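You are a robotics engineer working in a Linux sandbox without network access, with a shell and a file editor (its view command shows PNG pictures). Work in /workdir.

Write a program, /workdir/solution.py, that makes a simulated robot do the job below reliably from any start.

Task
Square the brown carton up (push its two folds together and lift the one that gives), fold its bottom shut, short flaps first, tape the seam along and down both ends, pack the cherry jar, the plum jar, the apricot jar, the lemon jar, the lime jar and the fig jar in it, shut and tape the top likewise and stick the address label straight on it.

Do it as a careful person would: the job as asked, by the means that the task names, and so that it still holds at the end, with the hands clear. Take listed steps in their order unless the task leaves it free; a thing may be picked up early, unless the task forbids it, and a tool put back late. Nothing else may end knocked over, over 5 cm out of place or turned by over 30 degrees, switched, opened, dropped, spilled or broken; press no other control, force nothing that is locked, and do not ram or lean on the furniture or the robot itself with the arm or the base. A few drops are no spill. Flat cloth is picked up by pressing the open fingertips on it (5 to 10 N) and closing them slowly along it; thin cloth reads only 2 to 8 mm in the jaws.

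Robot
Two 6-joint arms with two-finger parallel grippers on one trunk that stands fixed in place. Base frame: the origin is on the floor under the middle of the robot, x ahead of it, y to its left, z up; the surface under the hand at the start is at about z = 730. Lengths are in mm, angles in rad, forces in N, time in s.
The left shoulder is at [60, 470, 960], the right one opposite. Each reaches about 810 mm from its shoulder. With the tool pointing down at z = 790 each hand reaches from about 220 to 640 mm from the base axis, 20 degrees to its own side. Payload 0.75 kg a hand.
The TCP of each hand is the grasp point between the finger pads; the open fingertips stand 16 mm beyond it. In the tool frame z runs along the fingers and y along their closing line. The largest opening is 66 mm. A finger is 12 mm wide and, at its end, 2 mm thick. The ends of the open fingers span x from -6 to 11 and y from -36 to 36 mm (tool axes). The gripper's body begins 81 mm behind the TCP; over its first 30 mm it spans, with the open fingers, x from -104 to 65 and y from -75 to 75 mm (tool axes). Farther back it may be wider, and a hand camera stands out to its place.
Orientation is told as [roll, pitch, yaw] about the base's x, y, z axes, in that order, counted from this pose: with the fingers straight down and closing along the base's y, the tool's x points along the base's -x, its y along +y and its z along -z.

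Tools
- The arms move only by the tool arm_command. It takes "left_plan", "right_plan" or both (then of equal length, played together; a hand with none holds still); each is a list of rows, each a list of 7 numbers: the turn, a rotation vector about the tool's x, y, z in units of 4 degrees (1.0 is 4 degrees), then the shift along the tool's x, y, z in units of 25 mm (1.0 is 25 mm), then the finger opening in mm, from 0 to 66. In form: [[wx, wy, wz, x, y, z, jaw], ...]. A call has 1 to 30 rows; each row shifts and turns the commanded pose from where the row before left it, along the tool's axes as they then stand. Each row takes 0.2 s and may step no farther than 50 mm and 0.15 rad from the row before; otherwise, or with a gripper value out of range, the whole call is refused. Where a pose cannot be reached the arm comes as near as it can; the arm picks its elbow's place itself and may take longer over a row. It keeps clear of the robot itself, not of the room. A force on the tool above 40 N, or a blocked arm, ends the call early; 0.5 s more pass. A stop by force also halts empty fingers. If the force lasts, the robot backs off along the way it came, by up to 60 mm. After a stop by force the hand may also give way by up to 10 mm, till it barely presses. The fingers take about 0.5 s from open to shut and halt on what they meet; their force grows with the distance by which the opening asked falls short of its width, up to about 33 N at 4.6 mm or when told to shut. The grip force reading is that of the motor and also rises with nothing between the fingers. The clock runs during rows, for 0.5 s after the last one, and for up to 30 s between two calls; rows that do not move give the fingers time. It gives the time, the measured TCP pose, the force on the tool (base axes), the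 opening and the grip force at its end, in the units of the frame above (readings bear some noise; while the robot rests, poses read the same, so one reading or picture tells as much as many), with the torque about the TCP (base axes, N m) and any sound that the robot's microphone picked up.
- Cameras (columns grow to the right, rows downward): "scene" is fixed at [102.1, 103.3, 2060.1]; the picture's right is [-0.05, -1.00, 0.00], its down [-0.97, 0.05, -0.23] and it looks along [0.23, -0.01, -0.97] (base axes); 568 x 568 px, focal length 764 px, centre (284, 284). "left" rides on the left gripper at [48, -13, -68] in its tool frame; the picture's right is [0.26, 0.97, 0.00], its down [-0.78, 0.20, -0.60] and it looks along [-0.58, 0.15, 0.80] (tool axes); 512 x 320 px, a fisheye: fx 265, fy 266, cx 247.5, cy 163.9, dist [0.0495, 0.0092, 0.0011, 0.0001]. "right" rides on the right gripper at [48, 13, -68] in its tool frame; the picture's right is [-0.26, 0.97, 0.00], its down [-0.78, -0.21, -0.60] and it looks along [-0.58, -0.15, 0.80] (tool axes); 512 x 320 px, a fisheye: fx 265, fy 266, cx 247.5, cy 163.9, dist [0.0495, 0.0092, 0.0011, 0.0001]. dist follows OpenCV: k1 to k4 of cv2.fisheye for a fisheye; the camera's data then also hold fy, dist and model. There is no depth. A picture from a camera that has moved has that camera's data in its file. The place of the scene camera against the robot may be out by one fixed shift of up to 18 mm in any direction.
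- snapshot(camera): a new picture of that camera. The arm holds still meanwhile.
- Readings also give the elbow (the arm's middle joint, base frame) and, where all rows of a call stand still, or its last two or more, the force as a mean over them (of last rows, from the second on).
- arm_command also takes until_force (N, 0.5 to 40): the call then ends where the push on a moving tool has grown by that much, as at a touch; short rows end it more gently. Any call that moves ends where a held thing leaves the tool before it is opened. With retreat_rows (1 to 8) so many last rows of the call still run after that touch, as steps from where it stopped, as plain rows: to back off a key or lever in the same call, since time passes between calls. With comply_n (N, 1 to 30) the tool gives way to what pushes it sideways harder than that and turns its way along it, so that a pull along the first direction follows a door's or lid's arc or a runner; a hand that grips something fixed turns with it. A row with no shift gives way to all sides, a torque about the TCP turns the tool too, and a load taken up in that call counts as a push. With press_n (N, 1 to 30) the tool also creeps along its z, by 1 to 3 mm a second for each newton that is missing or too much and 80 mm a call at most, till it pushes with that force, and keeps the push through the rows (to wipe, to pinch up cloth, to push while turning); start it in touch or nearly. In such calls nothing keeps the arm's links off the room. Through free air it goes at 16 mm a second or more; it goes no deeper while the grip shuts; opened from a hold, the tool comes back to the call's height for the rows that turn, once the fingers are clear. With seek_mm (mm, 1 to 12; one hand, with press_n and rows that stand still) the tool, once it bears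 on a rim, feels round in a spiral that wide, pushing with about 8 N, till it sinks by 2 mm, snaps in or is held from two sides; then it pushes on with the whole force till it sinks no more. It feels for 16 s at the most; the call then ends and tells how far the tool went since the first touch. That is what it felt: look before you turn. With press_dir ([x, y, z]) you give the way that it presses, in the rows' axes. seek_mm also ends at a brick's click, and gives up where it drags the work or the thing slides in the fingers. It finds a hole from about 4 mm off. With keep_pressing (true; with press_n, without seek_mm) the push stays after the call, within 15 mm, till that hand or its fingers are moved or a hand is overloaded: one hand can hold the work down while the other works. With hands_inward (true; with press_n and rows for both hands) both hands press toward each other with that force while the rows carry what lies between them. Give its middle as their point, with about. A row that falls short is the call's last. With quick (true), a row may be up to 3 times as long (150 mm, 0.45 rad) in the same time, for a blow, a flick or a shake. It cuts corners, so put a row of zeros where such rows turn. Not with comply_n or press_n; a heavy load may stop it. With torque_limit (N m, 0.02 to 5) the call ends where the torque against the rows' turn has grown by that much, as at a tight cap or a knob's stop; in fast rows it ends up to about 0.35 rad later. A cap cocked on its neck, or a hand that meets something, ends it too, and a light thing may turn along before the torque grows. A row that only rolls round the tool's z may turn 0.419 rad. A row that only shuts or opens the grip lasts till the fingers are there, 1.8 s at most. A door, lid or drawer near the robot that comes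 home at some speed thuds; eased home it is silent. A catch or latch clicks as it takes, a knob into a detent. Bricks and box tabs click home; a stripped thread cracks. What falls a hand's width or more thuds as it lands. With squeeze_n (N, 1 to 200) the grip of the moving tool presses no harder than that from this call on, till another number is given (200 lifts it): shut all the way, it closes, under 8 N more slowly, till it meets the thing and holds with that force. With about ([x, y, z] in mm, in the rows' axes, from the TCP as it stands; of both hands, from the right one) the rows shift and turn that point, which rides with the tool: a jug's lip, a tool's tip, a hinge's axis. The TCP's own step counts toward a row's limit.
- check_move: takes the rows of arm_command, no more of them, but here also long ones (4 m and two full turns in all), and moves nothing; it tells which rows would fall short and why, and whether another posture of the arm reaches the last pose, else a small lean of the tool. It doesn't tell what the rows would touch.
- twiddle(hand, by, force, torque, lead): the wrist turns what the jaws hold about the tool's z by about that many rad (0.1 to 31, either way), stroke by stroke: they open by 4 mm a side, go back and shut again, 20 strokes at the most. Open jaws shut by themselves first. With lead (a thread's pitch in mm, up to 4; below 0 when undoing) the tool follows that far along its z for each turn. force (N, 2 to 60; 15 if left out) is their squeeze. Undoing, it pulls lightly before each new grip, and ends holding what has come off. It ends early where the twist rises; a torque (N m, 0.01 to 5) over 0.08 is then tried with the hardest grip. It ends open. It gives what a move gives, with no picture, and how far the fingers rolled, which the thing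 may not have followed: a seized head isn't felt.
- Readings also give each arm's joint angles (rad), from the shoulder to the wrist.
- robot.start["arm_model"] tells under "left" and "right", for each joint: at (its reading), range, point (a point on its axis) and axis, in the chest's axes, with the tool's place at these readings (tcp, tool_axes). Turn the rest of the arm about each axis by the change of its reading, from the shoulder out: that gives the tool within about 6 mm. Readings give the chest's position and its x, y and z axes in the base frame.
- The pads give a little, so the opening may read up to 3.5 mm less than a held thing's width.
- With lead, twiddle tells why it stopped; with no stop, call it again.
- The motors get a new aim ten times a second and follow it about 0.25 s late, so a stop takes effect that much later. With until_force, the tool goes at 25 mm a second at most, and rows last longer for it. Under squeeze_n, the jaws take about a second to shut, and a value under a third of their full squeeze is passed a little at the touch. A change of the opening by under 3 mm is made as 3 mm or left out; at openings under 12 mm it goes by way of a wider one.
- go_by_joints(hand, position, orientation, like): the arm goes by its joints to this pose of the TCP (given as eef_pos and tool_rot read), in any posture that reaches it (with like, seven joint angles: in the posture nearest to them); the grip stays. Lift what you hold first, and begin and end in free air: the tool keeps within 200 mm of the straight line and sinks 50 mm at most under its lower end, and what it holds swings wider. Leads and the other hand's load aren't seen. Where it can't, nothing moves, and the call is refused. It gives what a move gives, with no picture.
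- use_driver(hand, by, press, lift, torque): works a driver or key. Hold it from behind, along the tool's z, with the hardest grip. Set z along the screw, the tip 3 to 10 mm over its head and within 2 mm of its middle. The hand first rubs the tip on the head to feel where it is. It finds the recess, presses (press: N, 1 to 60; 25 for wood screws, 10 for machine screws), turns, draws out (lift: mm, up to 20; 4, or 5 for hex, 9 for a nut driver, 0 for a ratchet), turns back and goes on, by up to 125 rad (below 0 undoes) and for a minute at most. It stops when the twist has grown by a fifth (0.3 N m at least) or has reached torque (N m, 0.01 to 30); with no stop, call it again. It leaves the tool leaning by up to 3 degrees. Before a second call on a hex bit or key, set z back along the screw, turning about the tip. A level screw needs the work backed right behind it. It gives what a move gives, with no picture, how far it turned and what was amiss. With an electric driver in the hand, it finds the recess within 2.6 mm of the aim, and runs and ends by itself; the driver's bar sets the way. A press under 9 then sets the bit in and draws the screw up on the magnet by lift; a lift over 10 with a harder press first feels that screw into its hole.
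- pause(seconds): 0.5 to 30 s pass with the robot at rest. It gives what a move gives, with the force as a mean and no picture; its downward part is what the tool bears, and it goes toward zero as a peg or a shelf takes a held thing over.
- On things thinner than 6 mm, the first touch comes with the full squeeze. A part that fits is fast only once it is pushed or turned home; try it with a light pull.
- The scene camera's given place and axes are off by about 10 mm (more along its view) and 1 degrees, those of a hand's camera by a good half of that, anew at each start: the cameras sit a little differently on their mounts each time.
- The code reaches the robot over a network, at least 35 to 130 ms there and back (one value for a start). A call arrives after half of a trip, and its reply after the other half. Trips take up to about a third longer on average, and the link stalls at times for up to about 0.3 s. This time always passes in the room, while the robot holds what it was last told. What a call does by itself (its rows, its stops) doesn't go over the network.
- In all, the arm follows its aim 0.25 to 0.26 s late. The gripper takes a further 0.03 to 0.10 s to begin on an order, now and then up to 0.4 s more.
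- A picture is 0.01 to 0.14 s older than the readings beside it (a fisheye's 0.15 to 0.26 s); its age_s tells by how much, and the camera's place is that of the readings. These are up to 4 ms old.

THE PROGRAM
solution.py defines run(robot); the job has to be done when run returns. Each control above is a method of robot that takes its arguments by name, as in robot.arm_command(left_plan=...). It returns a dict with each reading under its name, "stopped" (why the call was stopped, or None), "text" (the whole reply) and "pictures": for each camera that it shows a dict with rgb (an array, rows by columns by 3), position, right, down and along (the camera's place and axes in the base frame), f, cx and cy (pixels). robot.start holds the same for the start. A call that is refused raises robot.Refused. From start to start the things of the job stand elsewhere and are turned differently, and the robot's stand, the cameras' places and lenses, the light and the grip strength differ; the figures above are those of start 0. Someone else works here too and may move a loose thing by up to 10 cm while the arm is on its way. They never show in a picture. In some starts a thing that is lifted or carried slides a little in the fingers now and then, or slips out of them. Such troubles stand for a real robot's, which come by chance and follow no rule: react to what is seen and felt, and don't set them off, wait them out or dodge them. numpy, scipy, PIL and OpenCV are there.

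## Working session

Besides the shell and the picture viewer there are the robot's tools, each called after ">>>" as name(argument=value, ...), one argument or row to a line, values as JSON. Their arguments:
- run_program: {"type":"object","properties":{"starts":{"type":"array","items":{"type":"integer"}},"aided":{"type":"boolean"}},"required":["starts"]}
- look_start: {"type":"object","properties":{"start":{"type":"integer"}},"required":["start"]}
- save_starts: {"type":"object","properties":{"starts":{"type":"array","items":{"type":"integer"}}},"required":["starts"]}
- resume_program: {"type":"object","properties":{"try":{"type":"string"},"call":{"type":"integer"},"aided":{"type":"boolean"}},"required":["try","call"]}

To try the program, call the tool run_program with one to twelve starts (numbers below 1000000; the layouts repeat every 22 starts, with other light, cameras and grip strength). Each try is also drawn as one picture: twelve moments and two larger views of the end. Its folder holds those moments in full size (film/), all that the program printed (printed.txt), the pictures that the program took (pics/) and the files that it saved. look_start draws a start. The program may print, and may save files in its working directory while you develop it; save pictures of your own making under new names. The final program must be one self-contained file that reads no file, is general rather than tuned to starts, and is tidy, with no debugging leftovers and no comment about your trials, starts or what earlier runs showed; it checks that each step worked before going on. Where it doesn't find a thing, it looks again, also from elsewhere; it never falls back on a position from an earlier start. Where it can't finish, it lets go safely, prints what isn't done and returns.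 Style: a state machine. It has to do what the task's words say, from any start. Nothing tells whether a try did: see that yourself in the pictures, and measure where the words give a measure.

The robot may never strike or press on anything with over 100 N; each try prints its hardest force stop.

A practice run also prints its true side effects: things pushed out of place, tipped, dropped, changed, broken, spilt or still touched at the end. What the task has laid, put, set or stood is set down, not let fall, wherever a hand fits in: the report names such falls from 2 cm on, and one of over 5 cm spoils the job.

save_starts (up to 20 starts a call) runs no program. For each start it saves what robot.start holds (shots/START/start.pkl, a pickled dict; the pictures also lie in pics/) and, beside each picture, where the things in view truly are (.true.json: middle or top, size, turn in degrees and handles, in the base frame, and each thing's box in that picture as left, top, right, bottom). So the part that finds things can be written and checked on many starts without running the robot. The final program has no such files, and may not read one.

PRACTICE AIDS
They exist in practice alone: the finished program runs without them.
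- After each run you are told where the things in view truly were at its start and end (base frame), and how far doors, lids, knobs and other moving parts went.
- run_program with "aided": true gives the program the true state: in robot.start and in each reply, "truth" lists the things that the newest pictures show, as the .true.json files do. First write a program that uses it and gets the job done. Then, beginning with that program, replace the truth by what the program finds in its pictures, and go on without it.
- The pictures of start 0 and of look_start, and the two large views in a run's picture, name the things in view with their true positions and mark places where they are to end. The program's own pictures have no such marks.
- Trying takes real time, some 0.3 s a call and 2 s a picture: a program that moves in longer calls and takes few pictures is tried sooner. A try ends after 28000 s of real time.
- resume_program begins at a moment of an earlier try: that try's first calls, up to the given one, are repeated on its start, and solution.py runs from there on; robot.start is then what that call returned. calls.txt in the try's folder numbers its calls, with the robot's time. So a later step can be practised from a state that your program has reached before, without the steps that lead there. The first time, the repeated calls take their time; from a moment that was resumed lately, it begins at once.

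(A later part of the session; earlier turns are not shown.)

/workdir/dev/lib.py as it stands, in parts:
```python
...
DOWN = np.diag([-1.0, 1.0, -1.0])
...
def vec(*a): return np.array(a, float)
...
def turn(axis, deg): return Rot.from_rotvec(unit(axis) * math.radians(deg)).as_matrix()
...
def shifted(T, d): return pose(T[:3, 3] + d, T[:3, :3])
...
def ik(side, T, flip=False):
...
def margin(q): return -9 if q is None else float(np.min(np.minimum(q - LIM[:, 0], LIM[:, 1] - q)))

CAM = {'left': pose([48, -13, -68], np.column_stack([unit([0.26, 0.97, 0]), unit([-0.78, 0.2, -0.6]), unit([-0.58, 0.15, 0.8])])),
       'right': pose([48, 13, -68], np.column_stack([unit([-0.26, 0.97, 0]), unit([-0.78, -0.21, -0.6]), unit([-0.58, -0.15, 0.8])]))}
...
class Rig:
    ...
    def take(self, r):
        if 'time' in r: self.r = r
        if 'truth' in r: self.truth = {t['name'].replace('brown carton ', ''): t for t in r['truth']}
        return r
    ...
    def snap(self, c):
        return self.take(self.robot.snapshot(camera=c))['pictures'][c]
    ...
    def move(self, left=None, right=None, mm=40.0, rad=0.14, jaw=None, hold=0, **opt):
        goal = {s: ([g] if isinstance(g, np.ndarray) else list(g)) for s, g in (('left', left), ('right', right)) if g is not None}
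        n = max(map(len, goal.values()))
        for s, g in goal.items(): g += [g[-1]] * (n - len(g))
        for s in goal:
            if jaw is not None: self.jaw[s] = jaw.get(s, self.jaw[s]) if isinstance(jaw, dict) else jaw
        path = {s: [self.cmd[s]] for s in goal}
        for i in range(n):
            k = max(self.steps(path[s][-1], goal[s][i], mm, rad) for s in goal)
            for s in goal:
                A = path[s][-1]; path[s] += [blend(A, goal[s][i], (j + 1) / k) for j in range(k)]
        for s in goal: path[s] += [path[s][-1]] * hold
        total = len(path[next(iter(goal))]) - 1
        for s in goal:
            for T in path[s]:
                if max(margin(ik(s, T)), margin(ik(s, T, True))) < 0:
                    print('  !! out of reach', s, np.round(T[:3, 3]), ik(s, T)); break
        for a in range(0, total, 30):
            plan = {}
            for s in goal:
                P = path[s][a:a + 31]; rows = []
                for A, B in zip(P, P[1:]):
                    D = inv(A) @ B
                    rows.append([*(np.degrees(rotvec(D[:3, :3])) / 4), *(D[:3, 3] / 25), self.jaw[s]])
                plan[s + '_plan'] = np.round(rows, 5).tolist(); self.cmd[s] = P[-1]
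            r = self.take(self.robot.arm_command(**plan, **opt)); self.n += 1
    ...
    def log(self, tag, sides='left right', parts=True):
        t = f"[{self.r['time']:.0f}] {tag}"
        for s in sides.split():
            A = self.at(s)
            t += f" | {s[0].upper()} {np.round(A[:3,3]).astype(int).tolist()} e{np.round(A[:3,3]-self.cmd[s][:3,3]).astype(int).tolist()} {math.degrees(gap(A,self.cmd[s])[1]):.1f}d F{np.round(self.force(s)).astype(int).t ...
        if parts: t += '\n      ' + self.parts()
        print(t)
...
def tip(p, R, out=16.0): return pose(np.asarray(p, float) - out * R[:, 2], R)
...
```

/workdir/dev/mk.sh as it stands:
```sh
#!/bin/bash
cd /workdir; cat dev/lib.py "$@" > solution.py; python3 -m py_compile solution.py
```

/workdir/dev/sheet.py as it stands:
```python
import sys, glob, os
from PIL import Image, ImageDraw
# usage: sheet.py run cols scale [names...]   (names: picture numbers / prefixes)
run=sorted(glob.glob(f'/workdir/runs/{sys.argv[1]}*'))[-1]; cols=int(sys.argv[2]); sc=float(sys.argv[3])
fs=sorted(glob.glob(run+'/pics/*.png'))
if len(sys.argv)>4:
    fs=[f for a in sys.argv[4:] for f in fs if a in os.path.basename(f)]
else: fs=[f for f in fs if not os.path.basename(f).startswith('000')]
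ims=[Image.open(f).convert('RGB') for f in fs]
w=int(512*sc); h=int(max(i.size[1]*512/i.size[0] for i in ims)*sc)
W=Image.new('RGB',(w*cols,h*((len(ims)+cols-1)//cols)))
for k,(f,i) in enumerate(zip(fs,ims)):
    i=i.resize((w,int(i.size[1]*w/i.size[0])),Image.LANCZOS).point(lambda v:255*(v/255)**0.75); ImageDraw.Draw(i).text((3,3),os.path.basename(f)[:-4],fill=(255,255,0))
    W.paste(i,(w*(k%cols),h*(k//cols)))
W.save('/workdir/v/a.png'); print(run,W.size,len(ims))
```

View /workdir/v/a.png

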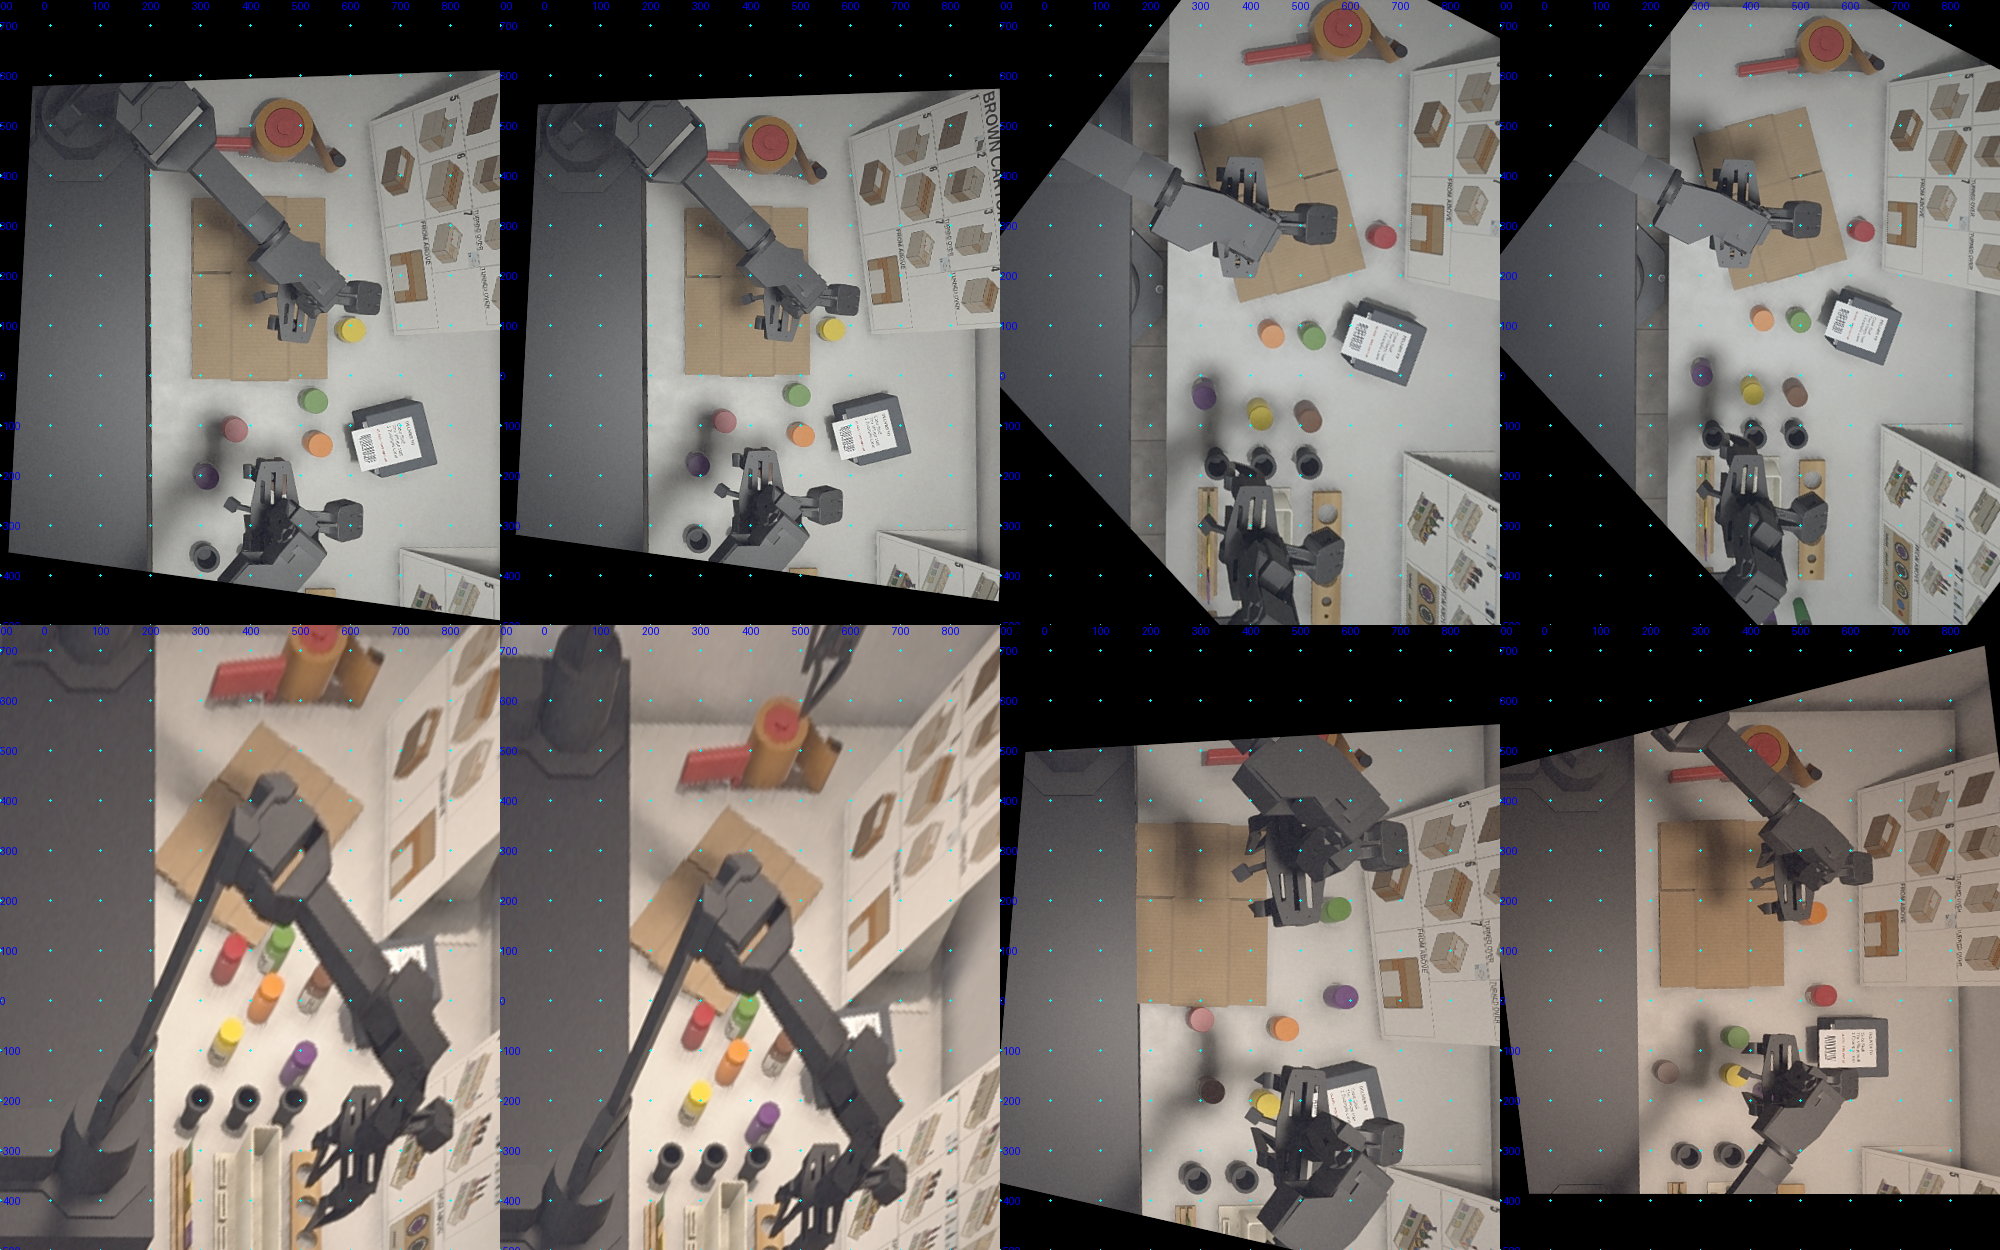

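```bash
cd /workdir
python3 - <<'EOF'
s=open('dev/lib.py').read()
a=s.index("        for s in goal:\n            for T in path[s]:\n                if max(margin")
b=s.index("        for a in range(0, total, 30):")
s=s[:a]+"""        for s in goal:
            q, m = follow(s, self.q(s), path[s])
            if m < 0: print('  !! path fails', s, round(m, 2), None if q is None else np.round(q, 2))
"""+s[b:]
s=s.replace("CAM = {'left'","""def follow(side, q, path):
    worst = 9.0
    for T in path:
        best = None
        for flip in (False, True):
            c = ik(side, T, flip)
            if c is None: return None, -9
            c[[3, 5]] += 2 * math.pi * np.round((q[[3, 5]] - c[[3, 5]]) / (2 * math.pi))
            if best is None or np.abs(c - q).sum() < np.abs(best - q).sum(): best = c
        q = best; worst = min(worst, margin(q))
        if worst < 0: break
    return q, worst

CAM = {'left'""",1)
open('dev/lib.py','w').write(s)
EOF
cat > dev/e5.py <<'EOF'
def run(robot):
    g = Rig(robot)
    def at(th, s, ll, lr, a=0, r=146, sq=0):
        t = math.radians(th); u = vec(0, -math.cos(t), math.sin(t))
        return (tip(vec(406, 358 - s - sq, 729) + a * u, turn(X, -ll) @ DOWN), tip(vec(406, 150 - s + sq, 729) + r * u, turn(X, lr) @ DOWN))
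    L, R = at(0, 0, 10, 35, sq=-20)
    g.move(left=shifted(L, 70 * Z), right=shifted(R, 70 * Z), jaw=0)
    g.move(left=shifted(L, -3 * Z), right=shifted(R, -3 * Z), mm=20)
    g.snap('scene')
    for args in ((0, 0, 10, 35, 0, 146, 6), (12, 0, 10, 35, 0, 146, 9), (20, 0, 10, 35, 0, 146, 9), (35, 15, 12, 35, 0, 146, 5), (55, 60, 22, 40, 0, 142, 0), (75, 100, 33, 45, 0, 138, 0), (82, 100, 50, 45, 40, 138, -2), (100, 100, 65, 45, 55, 135, 0), (120, 100, 70, 45, 60, 135, 0)):
        L, R = at(*args)
        g.move(left=L, right=R, mm=8, rad=0.08, hold=1); g.log(f'{args[0]}')
    g.snap('scene')
    L, R = at(100, 100, 70, 45, 60, 135, -5)
    g.move(left=L, right=R, mm=8, rad=0.08, hold=1); g.log(f'back')
    g.move(left=shifted(L, 70 * Y), right=shifted(R, -90 * Y), mm=10, hold=2); g.log('released')
    g.snap('scene')
    g.take(robot.pause(seconds=5)); g.log('later')
EOF
dev/mk.sh dev/e5.py
```

```text
(no output)
```

>>> run_program(
  starts=[0],
  aided=true,
)

```text
start 0: the program ran to its end; ended at 31 s after 17 calls; force stops 0; side effects: pc carton right is still touched; pc carton back is still touched; pc gun is still touched; picture: runs/012_start0/film.png
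truly, at the start (base frame, mm): cherry jar middle [352.0, -91.0, 753.0], turned 42.0 degrees; brown carton inside top [357.0, 255.0, 808.0], turned -90.0 degrees; plum jar middle [296.0, -181.0, 753.0], turned 144.0 degrees; apricot jar middle [512.0, -121.0, 753.0], turned -179.0 degrees; lemon jar middle [577.0, 97.0, 753.0], turned -28.0 degrees; lime jar middle [504.0, -38.0, 753.0], turned -81.0 degrees; fig jar middle [438.0, -191.0, 753.0], turned 176.0 degrees; address label middle [624.0, -114.0, 805.0], turned -76.0 degrees; brown carton back wall middle [406.0, 105.0, 741.0], turned to 178.0 degrees (shut 90.0, open 0.0); brown carton back bottom flap middle [312.0, 105.0, 741.0], turned to 0.0 degrees (shut 90.0, open 0.0); brown carton right wall middle [406.0, 75.0, 734.0], turned to 2.0 degrees (shut 90.0, open 0.0); brown carton right bottom flap middle [316.0, 75.0, 734.0], turned to -0.0 degrees (shut 90.0, open 0.0); brown carton back top flap middle [500.0, 105.0, 741.0], turned to 0.0 degrees (shut 90.0, open 0.0); brown carton left wall middle [407.0, 285.0, 738.0], turned to 2.0 degrees (shut 90.0, open 0.0); brown carton front bottom flap middle [313.0, 255.0, 732.0], turned to 0.0 degrees (shut 90.0, open 0.0); brown carton left bottom flap middle [317.0, 285.0, 738.0], turned to 0.0 degrees (shut 90.0, open 0.0)
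truly, at the end (base frame, mm): brown carton middle [401.0, 98.0, 732.0], turned -91.0 degrees; cherry jar middle [352.0, -91.0, 753.0], turned 42.0 degrees; brown carton inside top [352.0, 99.0, 809.0], turned -91.0 degrees; plum jar middle [296.0, -181.0, 753.0], turned 144.0 degrees; apricot jar middle [512.0, -121.0, 753.0], turned -179.0 degrees; lemon jar middle [577.0, 97.0, 753.0], turned -28.0 degrees; lime jar middle [504.0, -38.0, 753.0], turned -81.0 degrees; fig jar middle [438.0, -191.0, 753.0], turned 176.0 degrees; address label middle [624.0, -114.0, 805.0], turned -76.0 degrees; brown carton right wall middle [399.0, -14.0, 808.0], turned to 86.2 degrees (shut 90.0, open 0.0); brown carton right top flap middle [489.0, -15.0, 808.0], turned to 0.3 degrees (shut 90.0, open 0.0); brown carton back wall middle [401.0, 88.0, 885.0], turned to 93.8 degrees (shut 90.0, open 0.0); brown carton right bottom flap middle [309.0, -11.0, 808.0], turned to -0.0 degrees (shut 90.0, open 0.0); brown carton back top flap middle [495.0, 86.0, 885.0], turned to 0.0 degrees (shut 90.0, open 0.0); brown carton left wall middle [404.0, 200.0, 809.0], turned to 86.2 degrees (shut 90.0, open 0.0); brown carton back bottom flap middle [307.0, 91.0, 885.0], turned to 0.1 degrees (shut 90.0, open 0.0)
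truly, parts that move: brown carton back wall turns from 90 (shut) to 0 (open) degrees: 178 at the start, 59.2 to 178 on the way, 93.8 at the end; brown carton back bottom flap turns from 90 (shut) to 0 (open) degrees: 0 at the start, 0 to 0.1 on the way, 0.1 at the end; brown carton right wall turns from 90 (shut) to 0 (open) degrees: 2 at the start, 2 to 120.8 on the way, 86.2 at the end; brown carton right bottom flap turns from 90 (shut) to 0 (open) degrees: -0 at the start, -0 to -0 on the way, -0 at the end; brown carton back top flap turns from 90 (shut) to 0 (open) degrees: 0 at the start, 0 to 0 on the way, 0 at the end; brown carton left wall turns from 90 (shut) to 0 (open) degrees: 2 at the start, 2 to 120.8 on the way, 86.2 at the end; brown carton front bottom flap turns from 90 (shut) to 0 (open) degrees: 0 at the start, 0 to 0 on the way, 0 at the end; brown carton left bottom flap turns from 90 (shut) to 0 (open) degrees: 0 at the start, 0 to 0 on the way, 0 at the end
[5] 0 | L [407, 364, 748] e[1, 9, 3] 0.9d F[-5, 13, 5] g0 | R [412, -8, 744] e[6, -8, 2] 0.6d F[-7, -18, 8] g0
      gun[409, 472, 759]y-2t0 inside[357, 254, 809]y-89t k=178 kt=0 l=2 lb=0 lt=0 r=2 rb=-0
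[7] 12 | L [409, 360, 748] e[3, 8, 4] 1.1d F[-4, 12, 4] g0 | R [408, -12, 744] e[2, -19, -28] 3.1d F[-1, -11, -4] g0
      gun[409, 472, 759]y-2t0 inside[357, 252, 808]y-90t k=178 kt=0 l=2 lb=0 lt=0 r=2 rb=-0
[8] 20 | L [409, 360, 748] e[3, 8, 4] 0.8d F[-3, 14, 5] g0 | R [410, -10, 758] e[4, -23, -34] 3.7d F[-1, -16, -3] g0
      gun[409, 472, 759]y-2t0 inside[358, 252, 808]y-90t k=173 kt=0 l=7 lb=0 lt=0 r=7 rb=-0
[10] 35 | L [409, 353, 748] e[3, 11, 4] 0.9d F[-5, 15, 6] g0 | R [413, -6, 804] e[7, -17, -22] 2.7d F[0, -13, -1] g0
      gun[409, 472, 759]y-2t0 inside[358, 242, 808]y-90t k=154 kt=0 l=26 lb=0 lt=0 r=26 rb=-0
[12] 55 | L [410, 314, 747] e[4, 10, 3] 1.1d F[-4, 13, 3] g0 | R [413, -7, 853] e[7, -5, -4] 0.8d F[4, -3, 5] g0
      ft=0 inside[360, 200, 808]y-90t k=129 kt=0 l=51 lb=0 lt=0 r=51 rb=-0
[14] 75 | L [410, 276, 744] e[4, 9, 2] 1.3d F[-5, 11, 3] g0 | R [413, 2, 878] e[7, -1, 5] 0.9d F[5, 0, 6] g0
      ft=0 inside[360, 159, 809]y-89t k=107 kt=0 l=73 lb=0 lt=0 r=73 rb=-0
[16] 82 | L [410, 265, 783] e[4, -2, 4] 0.5d F[2, 1, 1] g0 | R [412, 14, 884] e[6, -4, 7] 0.9d F[-4, -7, 4] g0
      ft=0 inside[360, 133, 828]y-90t k=87 kt=0 l=93 lb=0 lt=0 r=93 rb=-0
[18] 100 | L [406, 280, 793] e[0, -2, 3] 0.2d F[-3, 3, 2] g0 | R [411, 61, 883] e[5, -1, 10] 1.1d F[-5, -6, 4] g0
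      inside[358, 146, 808]y-89t k=79 kb=0 kt=0 l=101 lb=0 lt=0 r=101 rb=-0
[20] 120 | L [406, 300, 790] e[0, -3, 3] 0.3d F[-5, 1, 3] g0 | R [410, 106, 868] e[4, 0, 11] 1.1d F[-6, -8, 5] g0
      inside[358, 146, 808]y-89t k=61 kb=0 kt=0 l=119 lb=0 lt=0 r=119 rb=-0
[22] back | L [405, 286, 792] e[-1, -3, -2] 1.0d F[3, 0, -3] g0 | R [403, 61, 865] e[-3, 4, -8] 0.9d F[4, 7, 3] g0
      carton[401, 98, 732]y-91t0 inside[352, 99, 808]y-91t k=59 l=121 lb=0 lt=0 r=121 rb=-0 rt=-0
[25] released | L [403, 352, 794] e[-3, -6, 0] 1.0d F[-3, -2, 1] g0 | R [406, -25, 885] e[0, 7, 12] 1.2d F[1, 3, 10] g0
      carton[401, 98, 732]y-91t0 inside[352, 99, 809]y-91t k=93 kb=0 kt=0 l=87 r=87 rb=-0 rt=0
[31] later | L [404, 353, 794] e[-2, -6, 0] 0.8d F[-3, -2, 0] g0 | R [406, -27, 885] e[0, 6, 11] 1.2d F[1, 2, 10] g0
      gun[410, 514, 759]y-4t0 inside[352, 99, 809]y-91t k=94 kb=0 kt=0 l=86 r=86 rb=-0 rt=0
```

```bash
cd /workdir; ls; cat dev/lib.py
```

```text
__pycache__
dev
pics
runs
shots
solution.py
start0
v
import math, time, pickle
import numpy as np, cv2
from scipy.spatial.transform import Rotation as Rot

TABLE = 730.0
DOWN = np.diag([-1.0, 1.0, -1.0])
X, Y, Z = np.eye(3)
SIDE = {'left': 1.0, 'right': -1.0}
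def vec(*a): return np.array(a, float)
def unit(v): v = np.asarray(v, float); return v / np.linalg.norm(v)
def turn(axis, deg): return Rot.from_rotvec(unit(axis) * math.radians(deg)).as_matrix()
def pose(p, R=DOWN):
    T = np.eye(4); T[:3, :3] = R; T[:3, 3] = p; return T
def inv(T): return pose(-T[:3, :3].T @ T[:3, 3], T[:3, :3].T)
def apply(T, p): return np.asarray(p, float) @ T[:3, :3].T + T[:3, 3]
def shifted(T, d): return pose(T[:3, 3] + d, T[:3, :3])
def about(p, axis, deg):
    R = turn(axis, deg); return pose(np.asarray(p) - R @ p, R)
def aim(z, y):
    z = unit(z); y = unit(np.asarray(y, float) - z * np.dot(y, z)); return np.column_stack([np.cross(y, z), y, z])
def rotvec(R): return Rot.from_matrix(R).as_rotvec()
def blend(A, B, t):
    return pose(A[:3, 3] + t * (B[:3, 3] - A[:3, 3]), A[:3, :3] @ Rot.from_rotvec(t * rotvec(A[:3, :3].T @ B[:3, :3])).as_matrix())
def gap(A, B): return np.linalg.norm(A[:3, 3] - B[:3, 3]), np.linalg.norm(rotvec(A[:3, :3].T @ B[:3, :3]))

LIM = np.array([[-3.054, 3.054], [-1.815, 1.2217], [0.035, 3.1067], [-3.054, 3.054], [-1.8326, 2.199], [-3.054, 3.054]])
UP, FORE, HAND, BEND = 305.94, 300.0, 200.0, 0.1974
def fk(side, q):
    s = SIDE[side]; sh = vec(60, 470 * s, 960)
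    R = turn(Z, -s * math.degrees(q[0]))
    el = sh + R @ turn(Y, math.degrees(q[1] + BEND)) @ Z * UP
    R = R @ turn(Y, math.degrees(q[1] + q[2]))
    wr = el + R @ Z * FORE
    R = R @ turn(Z, -s * math.degrees(q[3])) @ turn(Y, math.degrees(q[4])) @ turn(Z, -s * math.degrees(q[5]))
    return pose(wr + R @ Z * HAND, R), el, wr
def ik(side, T, flip=False):
    s = SIDE[side]; w = T[:3, 3] - HAND * T[:3, 2] - vec(60, 470 * s, 960)
    d = np.linalg.norm(w)
    if d > UP + FORE - 0.01: return None
    az = math.atan2(w[1], w[0])
    a = math.atan2(math.hypot(w[0], w[1]), w[2]) - math.acos((UP ** 2 + d ** 2 - FORE ** 2) / (2 * UP * d))
    e = math.pi - math.acos((UP ** 2 + FORE ** 2 - d ** 2) / (2 * UP * FORE))
    M = (turn(Z, math.degrees(az)) @ turn(Y, math.degrees(a + e))).T @ T[:3, :3]
    k = -1.0 if flip else 1.0
    return np.array([-s * az, a - BEND, e + BEND, -s * math.atan2(k * M[1, 2], k * M[0, 2]), k * math.acos(np.clip(M[2, 2], -1, 1)), -s * math.atan2(k * M[2, 1], -k * M[2, 0])])
def margin(q): return -9 if q is None else float(np.min(np.minimum(q - LIM[:, 0], LIM[:, 1] - q)))

def follow(side, q, path):
    worst = 9.0
    for T in path:
        best = None
        for flip in (False, True):
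            c = ik(side, T, flip)
            if c is None: return None, -9
            c[[3, 5]] += 2 * math.pi * np.round((q[[3, 5]] - c[[3, 5]]) / (2 * math.pi))
            if best is None or np.abs(c - q).sum() < np.abs(best - q).sum(): best = c
        q = best; worst = min(worst, margin(q))
        if worst < 0: break
    return q, worst

CAM = {'left': pose([48, -13, -68], np.column_stack([unit([0.26, 0.97, 0]), unit([-0.78, 0.2, -0.6]), unit([-0.58, 0.15, 0.8])])),
       'right': pose([48, 13, -68], np.column_stack([unit([-0.26, 0.97, 0]), unit([-0.78, -0.21, -0.6]), unit([-0.58, -0.15, 0.8])]))}
for _T in CAM.values(): _T[:3, :3] = Rot.from_matrix(_T[:3, :3]).as_matrix()
def view_pose(side, target, direction, dist, right):
    z = unit(direction); x = unit(np.asarray(right, float) - z * np.dot(right, z))
    return pose(np.asarray(target) - dist * z, np.column_stack([x, np.cross(z, x), z])) @ inv(CAM[side])

class Rig:
    def __init__(self, robot):
        self.robot = robot; self.r = robot.start; self.n = 0
        self.cmd = {s: self.at(s) for s in SIDE}
        self.jaw = {s: (66.0 if self.r[s + '_finger_gap'] > 64 else 0.0 if self.r[s + '_finger_force'] > 5 else self.r[s + '_finger_gap']) for s in SIDE}
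        self.truth = {}; self.take(robot.start)
    def take(self, r):
        if 'time' in r: self.r = r
        if 'truth' in r: self.truth = {t['name'].replace('brown carton ', ''): t for t in r['truth']}
        return r
    def at(self, s):
        return pose(self.r[s + '_eef_pos'], Rot.from_euler('xyz', self.r[s + '_tool_rot']).as_matrix() @ DOWN)
    def force(self, s): return np.array(self.r.get(s + '_mean force', self.r[s + '_force']))
    def q(self, s): return np.delete(self.r[s + '_joint angles'], 2)
    def snap(self, c):
        return self.take(self.robot.snapshot(camera=c))['pictures'][c]
    def steps(self, A, B, mm, rad):
        d, a = gap(A, B); return max(1, math.ceil(max(d / mm, a / rad) - 1e-6))
    def move(self, left=None, right=None, mm=40.0, rad=0.14, jaw=None, hold=0, **opt):
        goal = {s: ([g] if isinstance(g, np.ndarray) else list(g)) for s, g in (('left', left), ('right', right)) if g is not None}
        n = max(map(len, goal.values()))
        for s, g in goal.items(): g += [g[-1]] * (n - len(g))
        for s in goal:
            if jaw is not None: self.jaw[s] = jaw.get(s, self.jaw[s]) if isinstance(jaw, dict) else jaw
        path = {s: [self.cmd[s]] for s in goal}
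        for i in range(n):
            k = max(self.steps(path[s][-1], goal[s][i], mm, rad) for s in goal)
            for s in goal:
                A = path[s][-1]; path[s] += [blend(A, goal[s][i], (j + 1) / k) for j in range(k)]
        for s in goal: path[s] += [path[s][-1]] * hold
        total = len(path[next(iter(goal))]) - 1
        for s in goal:
            q, m = follow(s, self.q(s), path[s])
            if m < 0: print('  !! path fails', s, round(m, 2), None if q is None else np.round(q, 2))
        for a in range(0, total, 30):
            plan = {}
            for s in goal:
                P = path[s][a:a + 31]; rows = []
                for A, B in zip(P, P[1:]):
                    D = inv(A) @ B
                    rows.append([*(np.degrees(rotvec(D[:3, :3])) / 4), *(D[:3, 3] / 25), self.jaw[s]])
                plan[s + '_plan'] = np.round(rows, 5).tolist(); self.cmd[s] = P[-1]
            r = self.take(self.robot.arm_command(**plan, **opt)); self.n += 1
            odd = [l for l in r['text'].split('\n') if not l.startswith(('left_', 'right_', 'chest', 'time', 'left joints allow', 'right joints allow'))]
            if odd: print('  note:', odd)
            if r['stopped'] or any('short' in l for l in odd):
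                for s in goal: self.cmd[s] = self.at(s)
                break
        return r
    def grip(self, s, w, **opt): return self.move(**{s: self.cmd[s]}, jaw=w, **opt)
    def joints(self, s, T, like=None):
        kw = {} if like is None else {'like': np.insert(like, 2, 0).tolist()}
        r = self.take(self.robot.go_by_joints(hand=s, position=T[:3, 3].tolist(), orientation=Rot.from_matrix(T[:3, :3] @ DOWN.T).as_euler('xyz').tolist(), **kw))
        self.cmd[s] = T.copy(); return r
    def log(self, tag, sides='left right', parts=True):
        t = f"[{self.r['time']:.0f}] {tag}"
        for s in sides.split():
            A = self.at(s)
            t += f" | {s[0].upper()} {np.round(A[:3,3]).astype(int).tolist()} e{np.round(A[:3,3]-self.cmd[s][:3,3]).astype(int).tolist()} {math.degrees(gap(A,self.cmd[s])[1]):.1f}d F{np.round(self.force(s)).astype(int).tolist()} g{self.r[s+'_finger_gap']:.0f}"
        if parts: t += '\n      ' + self.parts()
        print(t)
    def parts(self):
        o = []
        for k, v in self.truth.items():
            if 'now' in v: o.append(''.join(w[0] for w in k.replace('back', 'k').split()[:-1]) + f"={v['now']:.0f}")
            elif k in ('brown carton', 'inside', 'red tape gun'): o.append(f"{k.split()[-1]}{[int(x) for x in v.get('centre', v.get('top'))]}y{v['yaw']:.0f}t{v.get('tilt','')}")
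        return ' '.join(sorted(o))
def tip(p, R, out=16.0): return pose(np.asarray(p, float) - out * R[:, 2], R)
class Picture:
    def __init__(self, d):
        self.rgb = np.asarray(d['rgb']); self.fish = d.get('model') == 'fisheye'
        self.T = pose(d['position'], Rot.from_matrix(np.column_stack([d['right'], d['down'], d['along']])).as_matrix())
        self.f = vec(d['f'], d.get('fy', d['f'])); self.c = vec(d['cx'], d['cy']); self.k = np.asarray(d.get('dist', [0] * 4), float)
    def bend(self, th):
        t2 = th * th; k = self.k
        return th * (1 + t2 * (k[0] + t2 * (k[1] + t2 * (k[2] + t2 * k[3]))))
    def project(self, P, T=None):
        T = self.T if T is None else T
        q = (np.asarray(P, float) - T[:3, 3]) @ T[:3, :3]
        if not self.fish: return self.c + self.f * q[..., :2] / np.maximum(q[..., 2:], 1e-6)
        r = np.maximum(np.hypot(q[..., 0], q[..., 1]), 1e-9)
        return self.c + self.f * q[..., :2] * (self.bend(np.arctan2(r, q[..., 2])) / r)[..., None]
    def ray(self, uv):
        m = (np.asarray(uv, float) - self.c) / self.f
        if not self.fish: d = np.concatenate([m, np.ones(m.shape[:-1] + (1,))], -1)
        else:
            r = np.maximum(np.hypot(m[..., 0], m[..., 1]), 1e-9); th = r.copy()
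            for _ in range(8): th = th * r / self.bend(th)
            d = np.concatenate([m * (np.sin(th) / r)[..., None], np.cos(th)[..., None]], -1)
        return (d / np.linalg.norm(d, axis=-1, keepdims=True)) @ self.T[:3, :3].T
    def on_level(self, uv, z):
        d = self.ray(uv); o = self.T[:3, 3]
        return o + d * ((z - o[2]) / d[..., 2])[..., None]
    def sample(self, P):
        uv = self.project(P).astype(np.float32)
        return cv2.remap(self.rgb, uv[..., 0], uv[..., 1], cv2.INTER_LINEAR)
```

```bash
cd /workdir; cat dev/e5.py; cat dev/gun.py; cat dev/e3.py; cat dev/tools.py; cat dev/sheet.py; cat runs/012_start0/calls.txt | head -40
```

```text
def run(robot):
    g = Rig(robot)
    def at(th, s, ll, lr, a=0, r=146, sq=0):
        t = math.radians(th); u = vec(0, -math.cos(t), math.sin(t))
        return (tip(vec(406, 358 - s - sq, 729) + a * u, turn(X, -ll) @ DOWN), tip(vec(406, 150 - s + sq, 729) + r * u, turn(X, lr) @ DOWN))
    L, R = at(0, 0, 10, 35, sq=-20)
    g.move(left=shifted(L, 70 * Z), right=shifted(R, 70 * Z), jaw=0)
    g.move(left=shifted(L, -3 * Z), right=shifted(R, -3 * Z), mm=20)
    g.snap('scene')
    for args in ((0, 0, 10, 35, 0, 146, 6), (12, 0, 10, 35, 0, 146, 9), (20, 0, 10, 35, 0, 146, 9), (35, 15, 12, 35, 0, 146, 5), (55, 60, 22, 40, 0, 142, 0), (75, 100, 33, 45, 0, 138, 0), (82, 100, 50, 45, 40, 138, -2), (100, 100, 65, 45, 55, 135, 0), (120, 100, 70, 45, 60, 135, 0)):
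        L, R = at(*args)
        g.move(left=L, right=R, mm=8, rad=0.08, hold=1); g.log(f'{args[0]}')
    g.snap('scene')
    L, R = at(100, 100, 70, 45, 60, 135, -5)
    g.move(left=L, right=R, mm=8, rad=0.08, hold=1); g.log(f'back')
    g.move(left=shifted(L, 70 * Y), right=shifted(R, -90 * Y), mm=10, hold=2); g.log('released')
    g.snap('scene')
    g.take(robot.pause(seconds=5)); g.log('later')
from scipy.optimize import least_squares
ROLLER = vec(141.5, -50.5, 0)
def gun_true(t, guess):
    c = np.array(t['centre']); h = np.array(t['handles'][0])
    def res(w):
        R = guess @ Rot.from_rotvec(w).as_matrix()
        yaw = math.radians(t['yaw'])
        return [*(R @ vec(-93.4, -18.3, 0) - (h - c)), 100 * (math.acos(np.clip(R[2, 2], -1, 1)) - math.radians(t['tilt'])), 100 * (R[1, 0] * math.cos(yaw) - R[0, 0] * math.sin(yaw)), *(w * 0.5)]
    R = guess @ Rot.from_rotvec(least_squares(res, np.full(3, 1e-3)).x).as_matrix()
    return pose(c + R @ ROLLER, R)
def gun_up(h, t=Y):
    h = math.radians(h); x = -(t * math.cos(h) + Z * math.sin(h)); z = np.cross(Z, t)
    return np.column_stack([x, np.cross(z, x), z])
def gunlog(g, tag, sides='left', parts=False):
    g.log(tag, sides, parts=parts)
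    t = g.truth.get('red tape gun')
    if t:
        G = gun_true(t, g.at('left')[:3, :3] @ DOWN); H = inv(g.at('left')) @ G; g.G = G; g.H = H
        print('      roller', np.round(G[:3, 3]).astype(int).tolist(), 'h %.0f' % math.degrees(math.atan2(-G[2, 0], -G[1, 0])), 'axis', np.round(G[:3, 2], 2).tolist(), 'in tool', np.round(H[:3, 3]).astype(int).tolist(), np.round(np.degrees(rotvec(H[:3, :3] @ DOWN))).astype(int).tolist(), 'M', g.r['left_moment'])
def gun_to(g, G, **kw):
    return g.move(left=G @ inv(g.H), **kw)
def gunlog(g, tag):
    g.log(tag, 'left', parts=False)
    t = g.truth.get('red tape gun')
    if t:
        A = inv(g.at('left'))
        print('      gun', t['centre'], t['yaw'], t['tilt'], t['size'], t['foot_top_z'], 'in tool: c', np.round(apply(A, t['centre'])), 'h', np.round(apply(A, t['handles'][0])), 'M', g.r['left_moment'], g.r['left_finger_force'])
def upright(h):
    h = math.radians(h); x = vec(0, math.cos(h), math.sin(h))
    return np.column_stack([x, np.cross(X, x), X])
def run(robot):
    g = Rig(robot)
    R = turn(Z, -2) @ DOWN
    g.move(left=pose([358, 456, 860], R), right=pose([300, -250, 950]), hold=1); g.snap('left'); gunlog(g, 'over')
    g.move(left=pose([358, 456, 750], R), mm=25, hold=1, jaw=50); gunlog(g, 'down')
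    g.move(left=g.cmd['left'], jaw=0, hold=4); gunlog(g, 'grip'); g.snap('left')
    g.move(left=pose([358, 456, 880], R), mm=15, hold=2); gunlog(g, 'up'); g.snap('left')
    g.take(robot.pause(seconds=2)); gunlog(g, 'wait')
    g.move(left=pose([400, 200, 1020], upright(60)), mm=25, rad=0.1, hold=2); gunlog(g, 'upright'); g.snap('left'); g.snap('scene'); print(g.q('left'))
    g.take(robot.pause(seconds=2)); gunlog(g, 'wait')
import sys, json, glob, os
sys.path.insert(0, '/workdir/dev')
from lib import *
from PIL import Image, ImageDraw
def load(run, name):
    d = sorted(glob.glob(f'/workdir/runs/{run}*'))[-1] if not run.startswith('s') else f'/workdir/shots/{run[1:]}'
    f = sorted(glob.glob(f'{d}/pics/*{name}*.png'))[0]
    j = json.load(open(f[:-4] + '.json')); j['rgb'] = np.array(Image.open(f).convert('RGB'))
    return Picture(j)
def plan(p, x0, x1, y0, y1, z, s=3, grid=20, F=np.eye(4)):
    xs = np.arange(x0, x1, 1 / s); ys = np.arange(y1, y0, -1 / s)
    P = np.stack([*np.meshgrid(xs, ys), np.full((len(ys), len(xs)), z)], -1)
    im = Image.fromarray(p.sample(apply(F, P))).point(lambda v: 255 * (v / 255) ** 0.65); d = ImageDraw.Draw(im)
    for x in range(int(np.ceil(x0 / grid) * grid), x1, grid):
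        for y in range(int(np.ceil(y0 / grid) * grid), y1, grid):
            d.ellipse([(x - x0) * s - 1, (y1 - y) * s - 1, (x - x0) * s + 1, (y1 - y) * s + 1], fill=(0, 255, 255))
        d.text(((x - x0) * s - 8, 0), str(x), fill=(0, 0, 255))
    for y in range(int(np.ceil(y0 / grid) * grid), y1, grid): d.text((0, (y1 - y) * s - 5), str(y), fill=(0, 0, 255))
    return im
def tile(ims, cols, name='a'):
    ims = [Image.fromarray(i) if isinstance(i, np.ndarray) else i for i in ims]
    w = max(i.size[0] for i in ims); h = max(i.size[1] for i in ims)
    W = Image.new('RGB', (w * cols, h * ((len(ims) + cols - 1) // cols)))
    for k, i in enumerate(ims): W.paste(i, (w * (k % cols), h * (k // cols)))
    W.save(f'/workdir/v/{name}.png')
import sys, glob, os
from PIL import Image, ImageDraw
# usage: sheet.py run cols scale [names...]   (names: picture numbers / prefixes)
run=sorted(glob.glob(f'/workdir/runs/{sys.argv[1]}*'))[-1]; cols=int(sys.argv[2]); sc=float(sys.argv[3])
fs=sorted(glob.glob(run+'/pics/*.png'))
if len(sys.argv)>4:
    fs=[f for a in sys.argv[4:] for f in fs if a in os.path.basename(f)]
else: fs=[f for f in fs if not os.path.basename(f).startswith('000')]
ims=[Image.open(f).convert('RGB') for f in fs]
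w=int(512*sc); h=int(max(i.size[1]*512/i.size[0] for i in ims)*sc)
W=Image.new('RGB',(w*cols,h*((len(ims)+cols-1)//cols)))
for k,(f,i) in enumerate(zip(fs,ims)):
    i=i.resize((w,int(i.size[1]*w/i.size[0])),Image.LANCZOS).point(lambda v:255*(v/255)**0.75); ImageDraw.Draw(i).text((3,3),os.path.basename(f)[:-4],fill=(255,255,0))
    W.paste(i,(w*(k%cols),h*(k//cols)))
W.save('/workdir/v/a.png'); print(run,W.size,len(ims))
1 2.0 s arm_command
2 3.4 s arm_command
3 3.6 s snapshot
4 5.2 s arm_command
5 6.8 s arm_command
6 8.3 s arm_command
7 10.1 s arm_command
8 12.0 s arm_command
9 13.8 s arm_command
10 15.6 s arm_command
11 17.7 s arm_command
12 19.7 s arm_command
13 19.8 s snapshot
14 22.1 s arm_command
15 24.9 s arm_command
16 25.0 s snapshot
17 30.7 s pause
```

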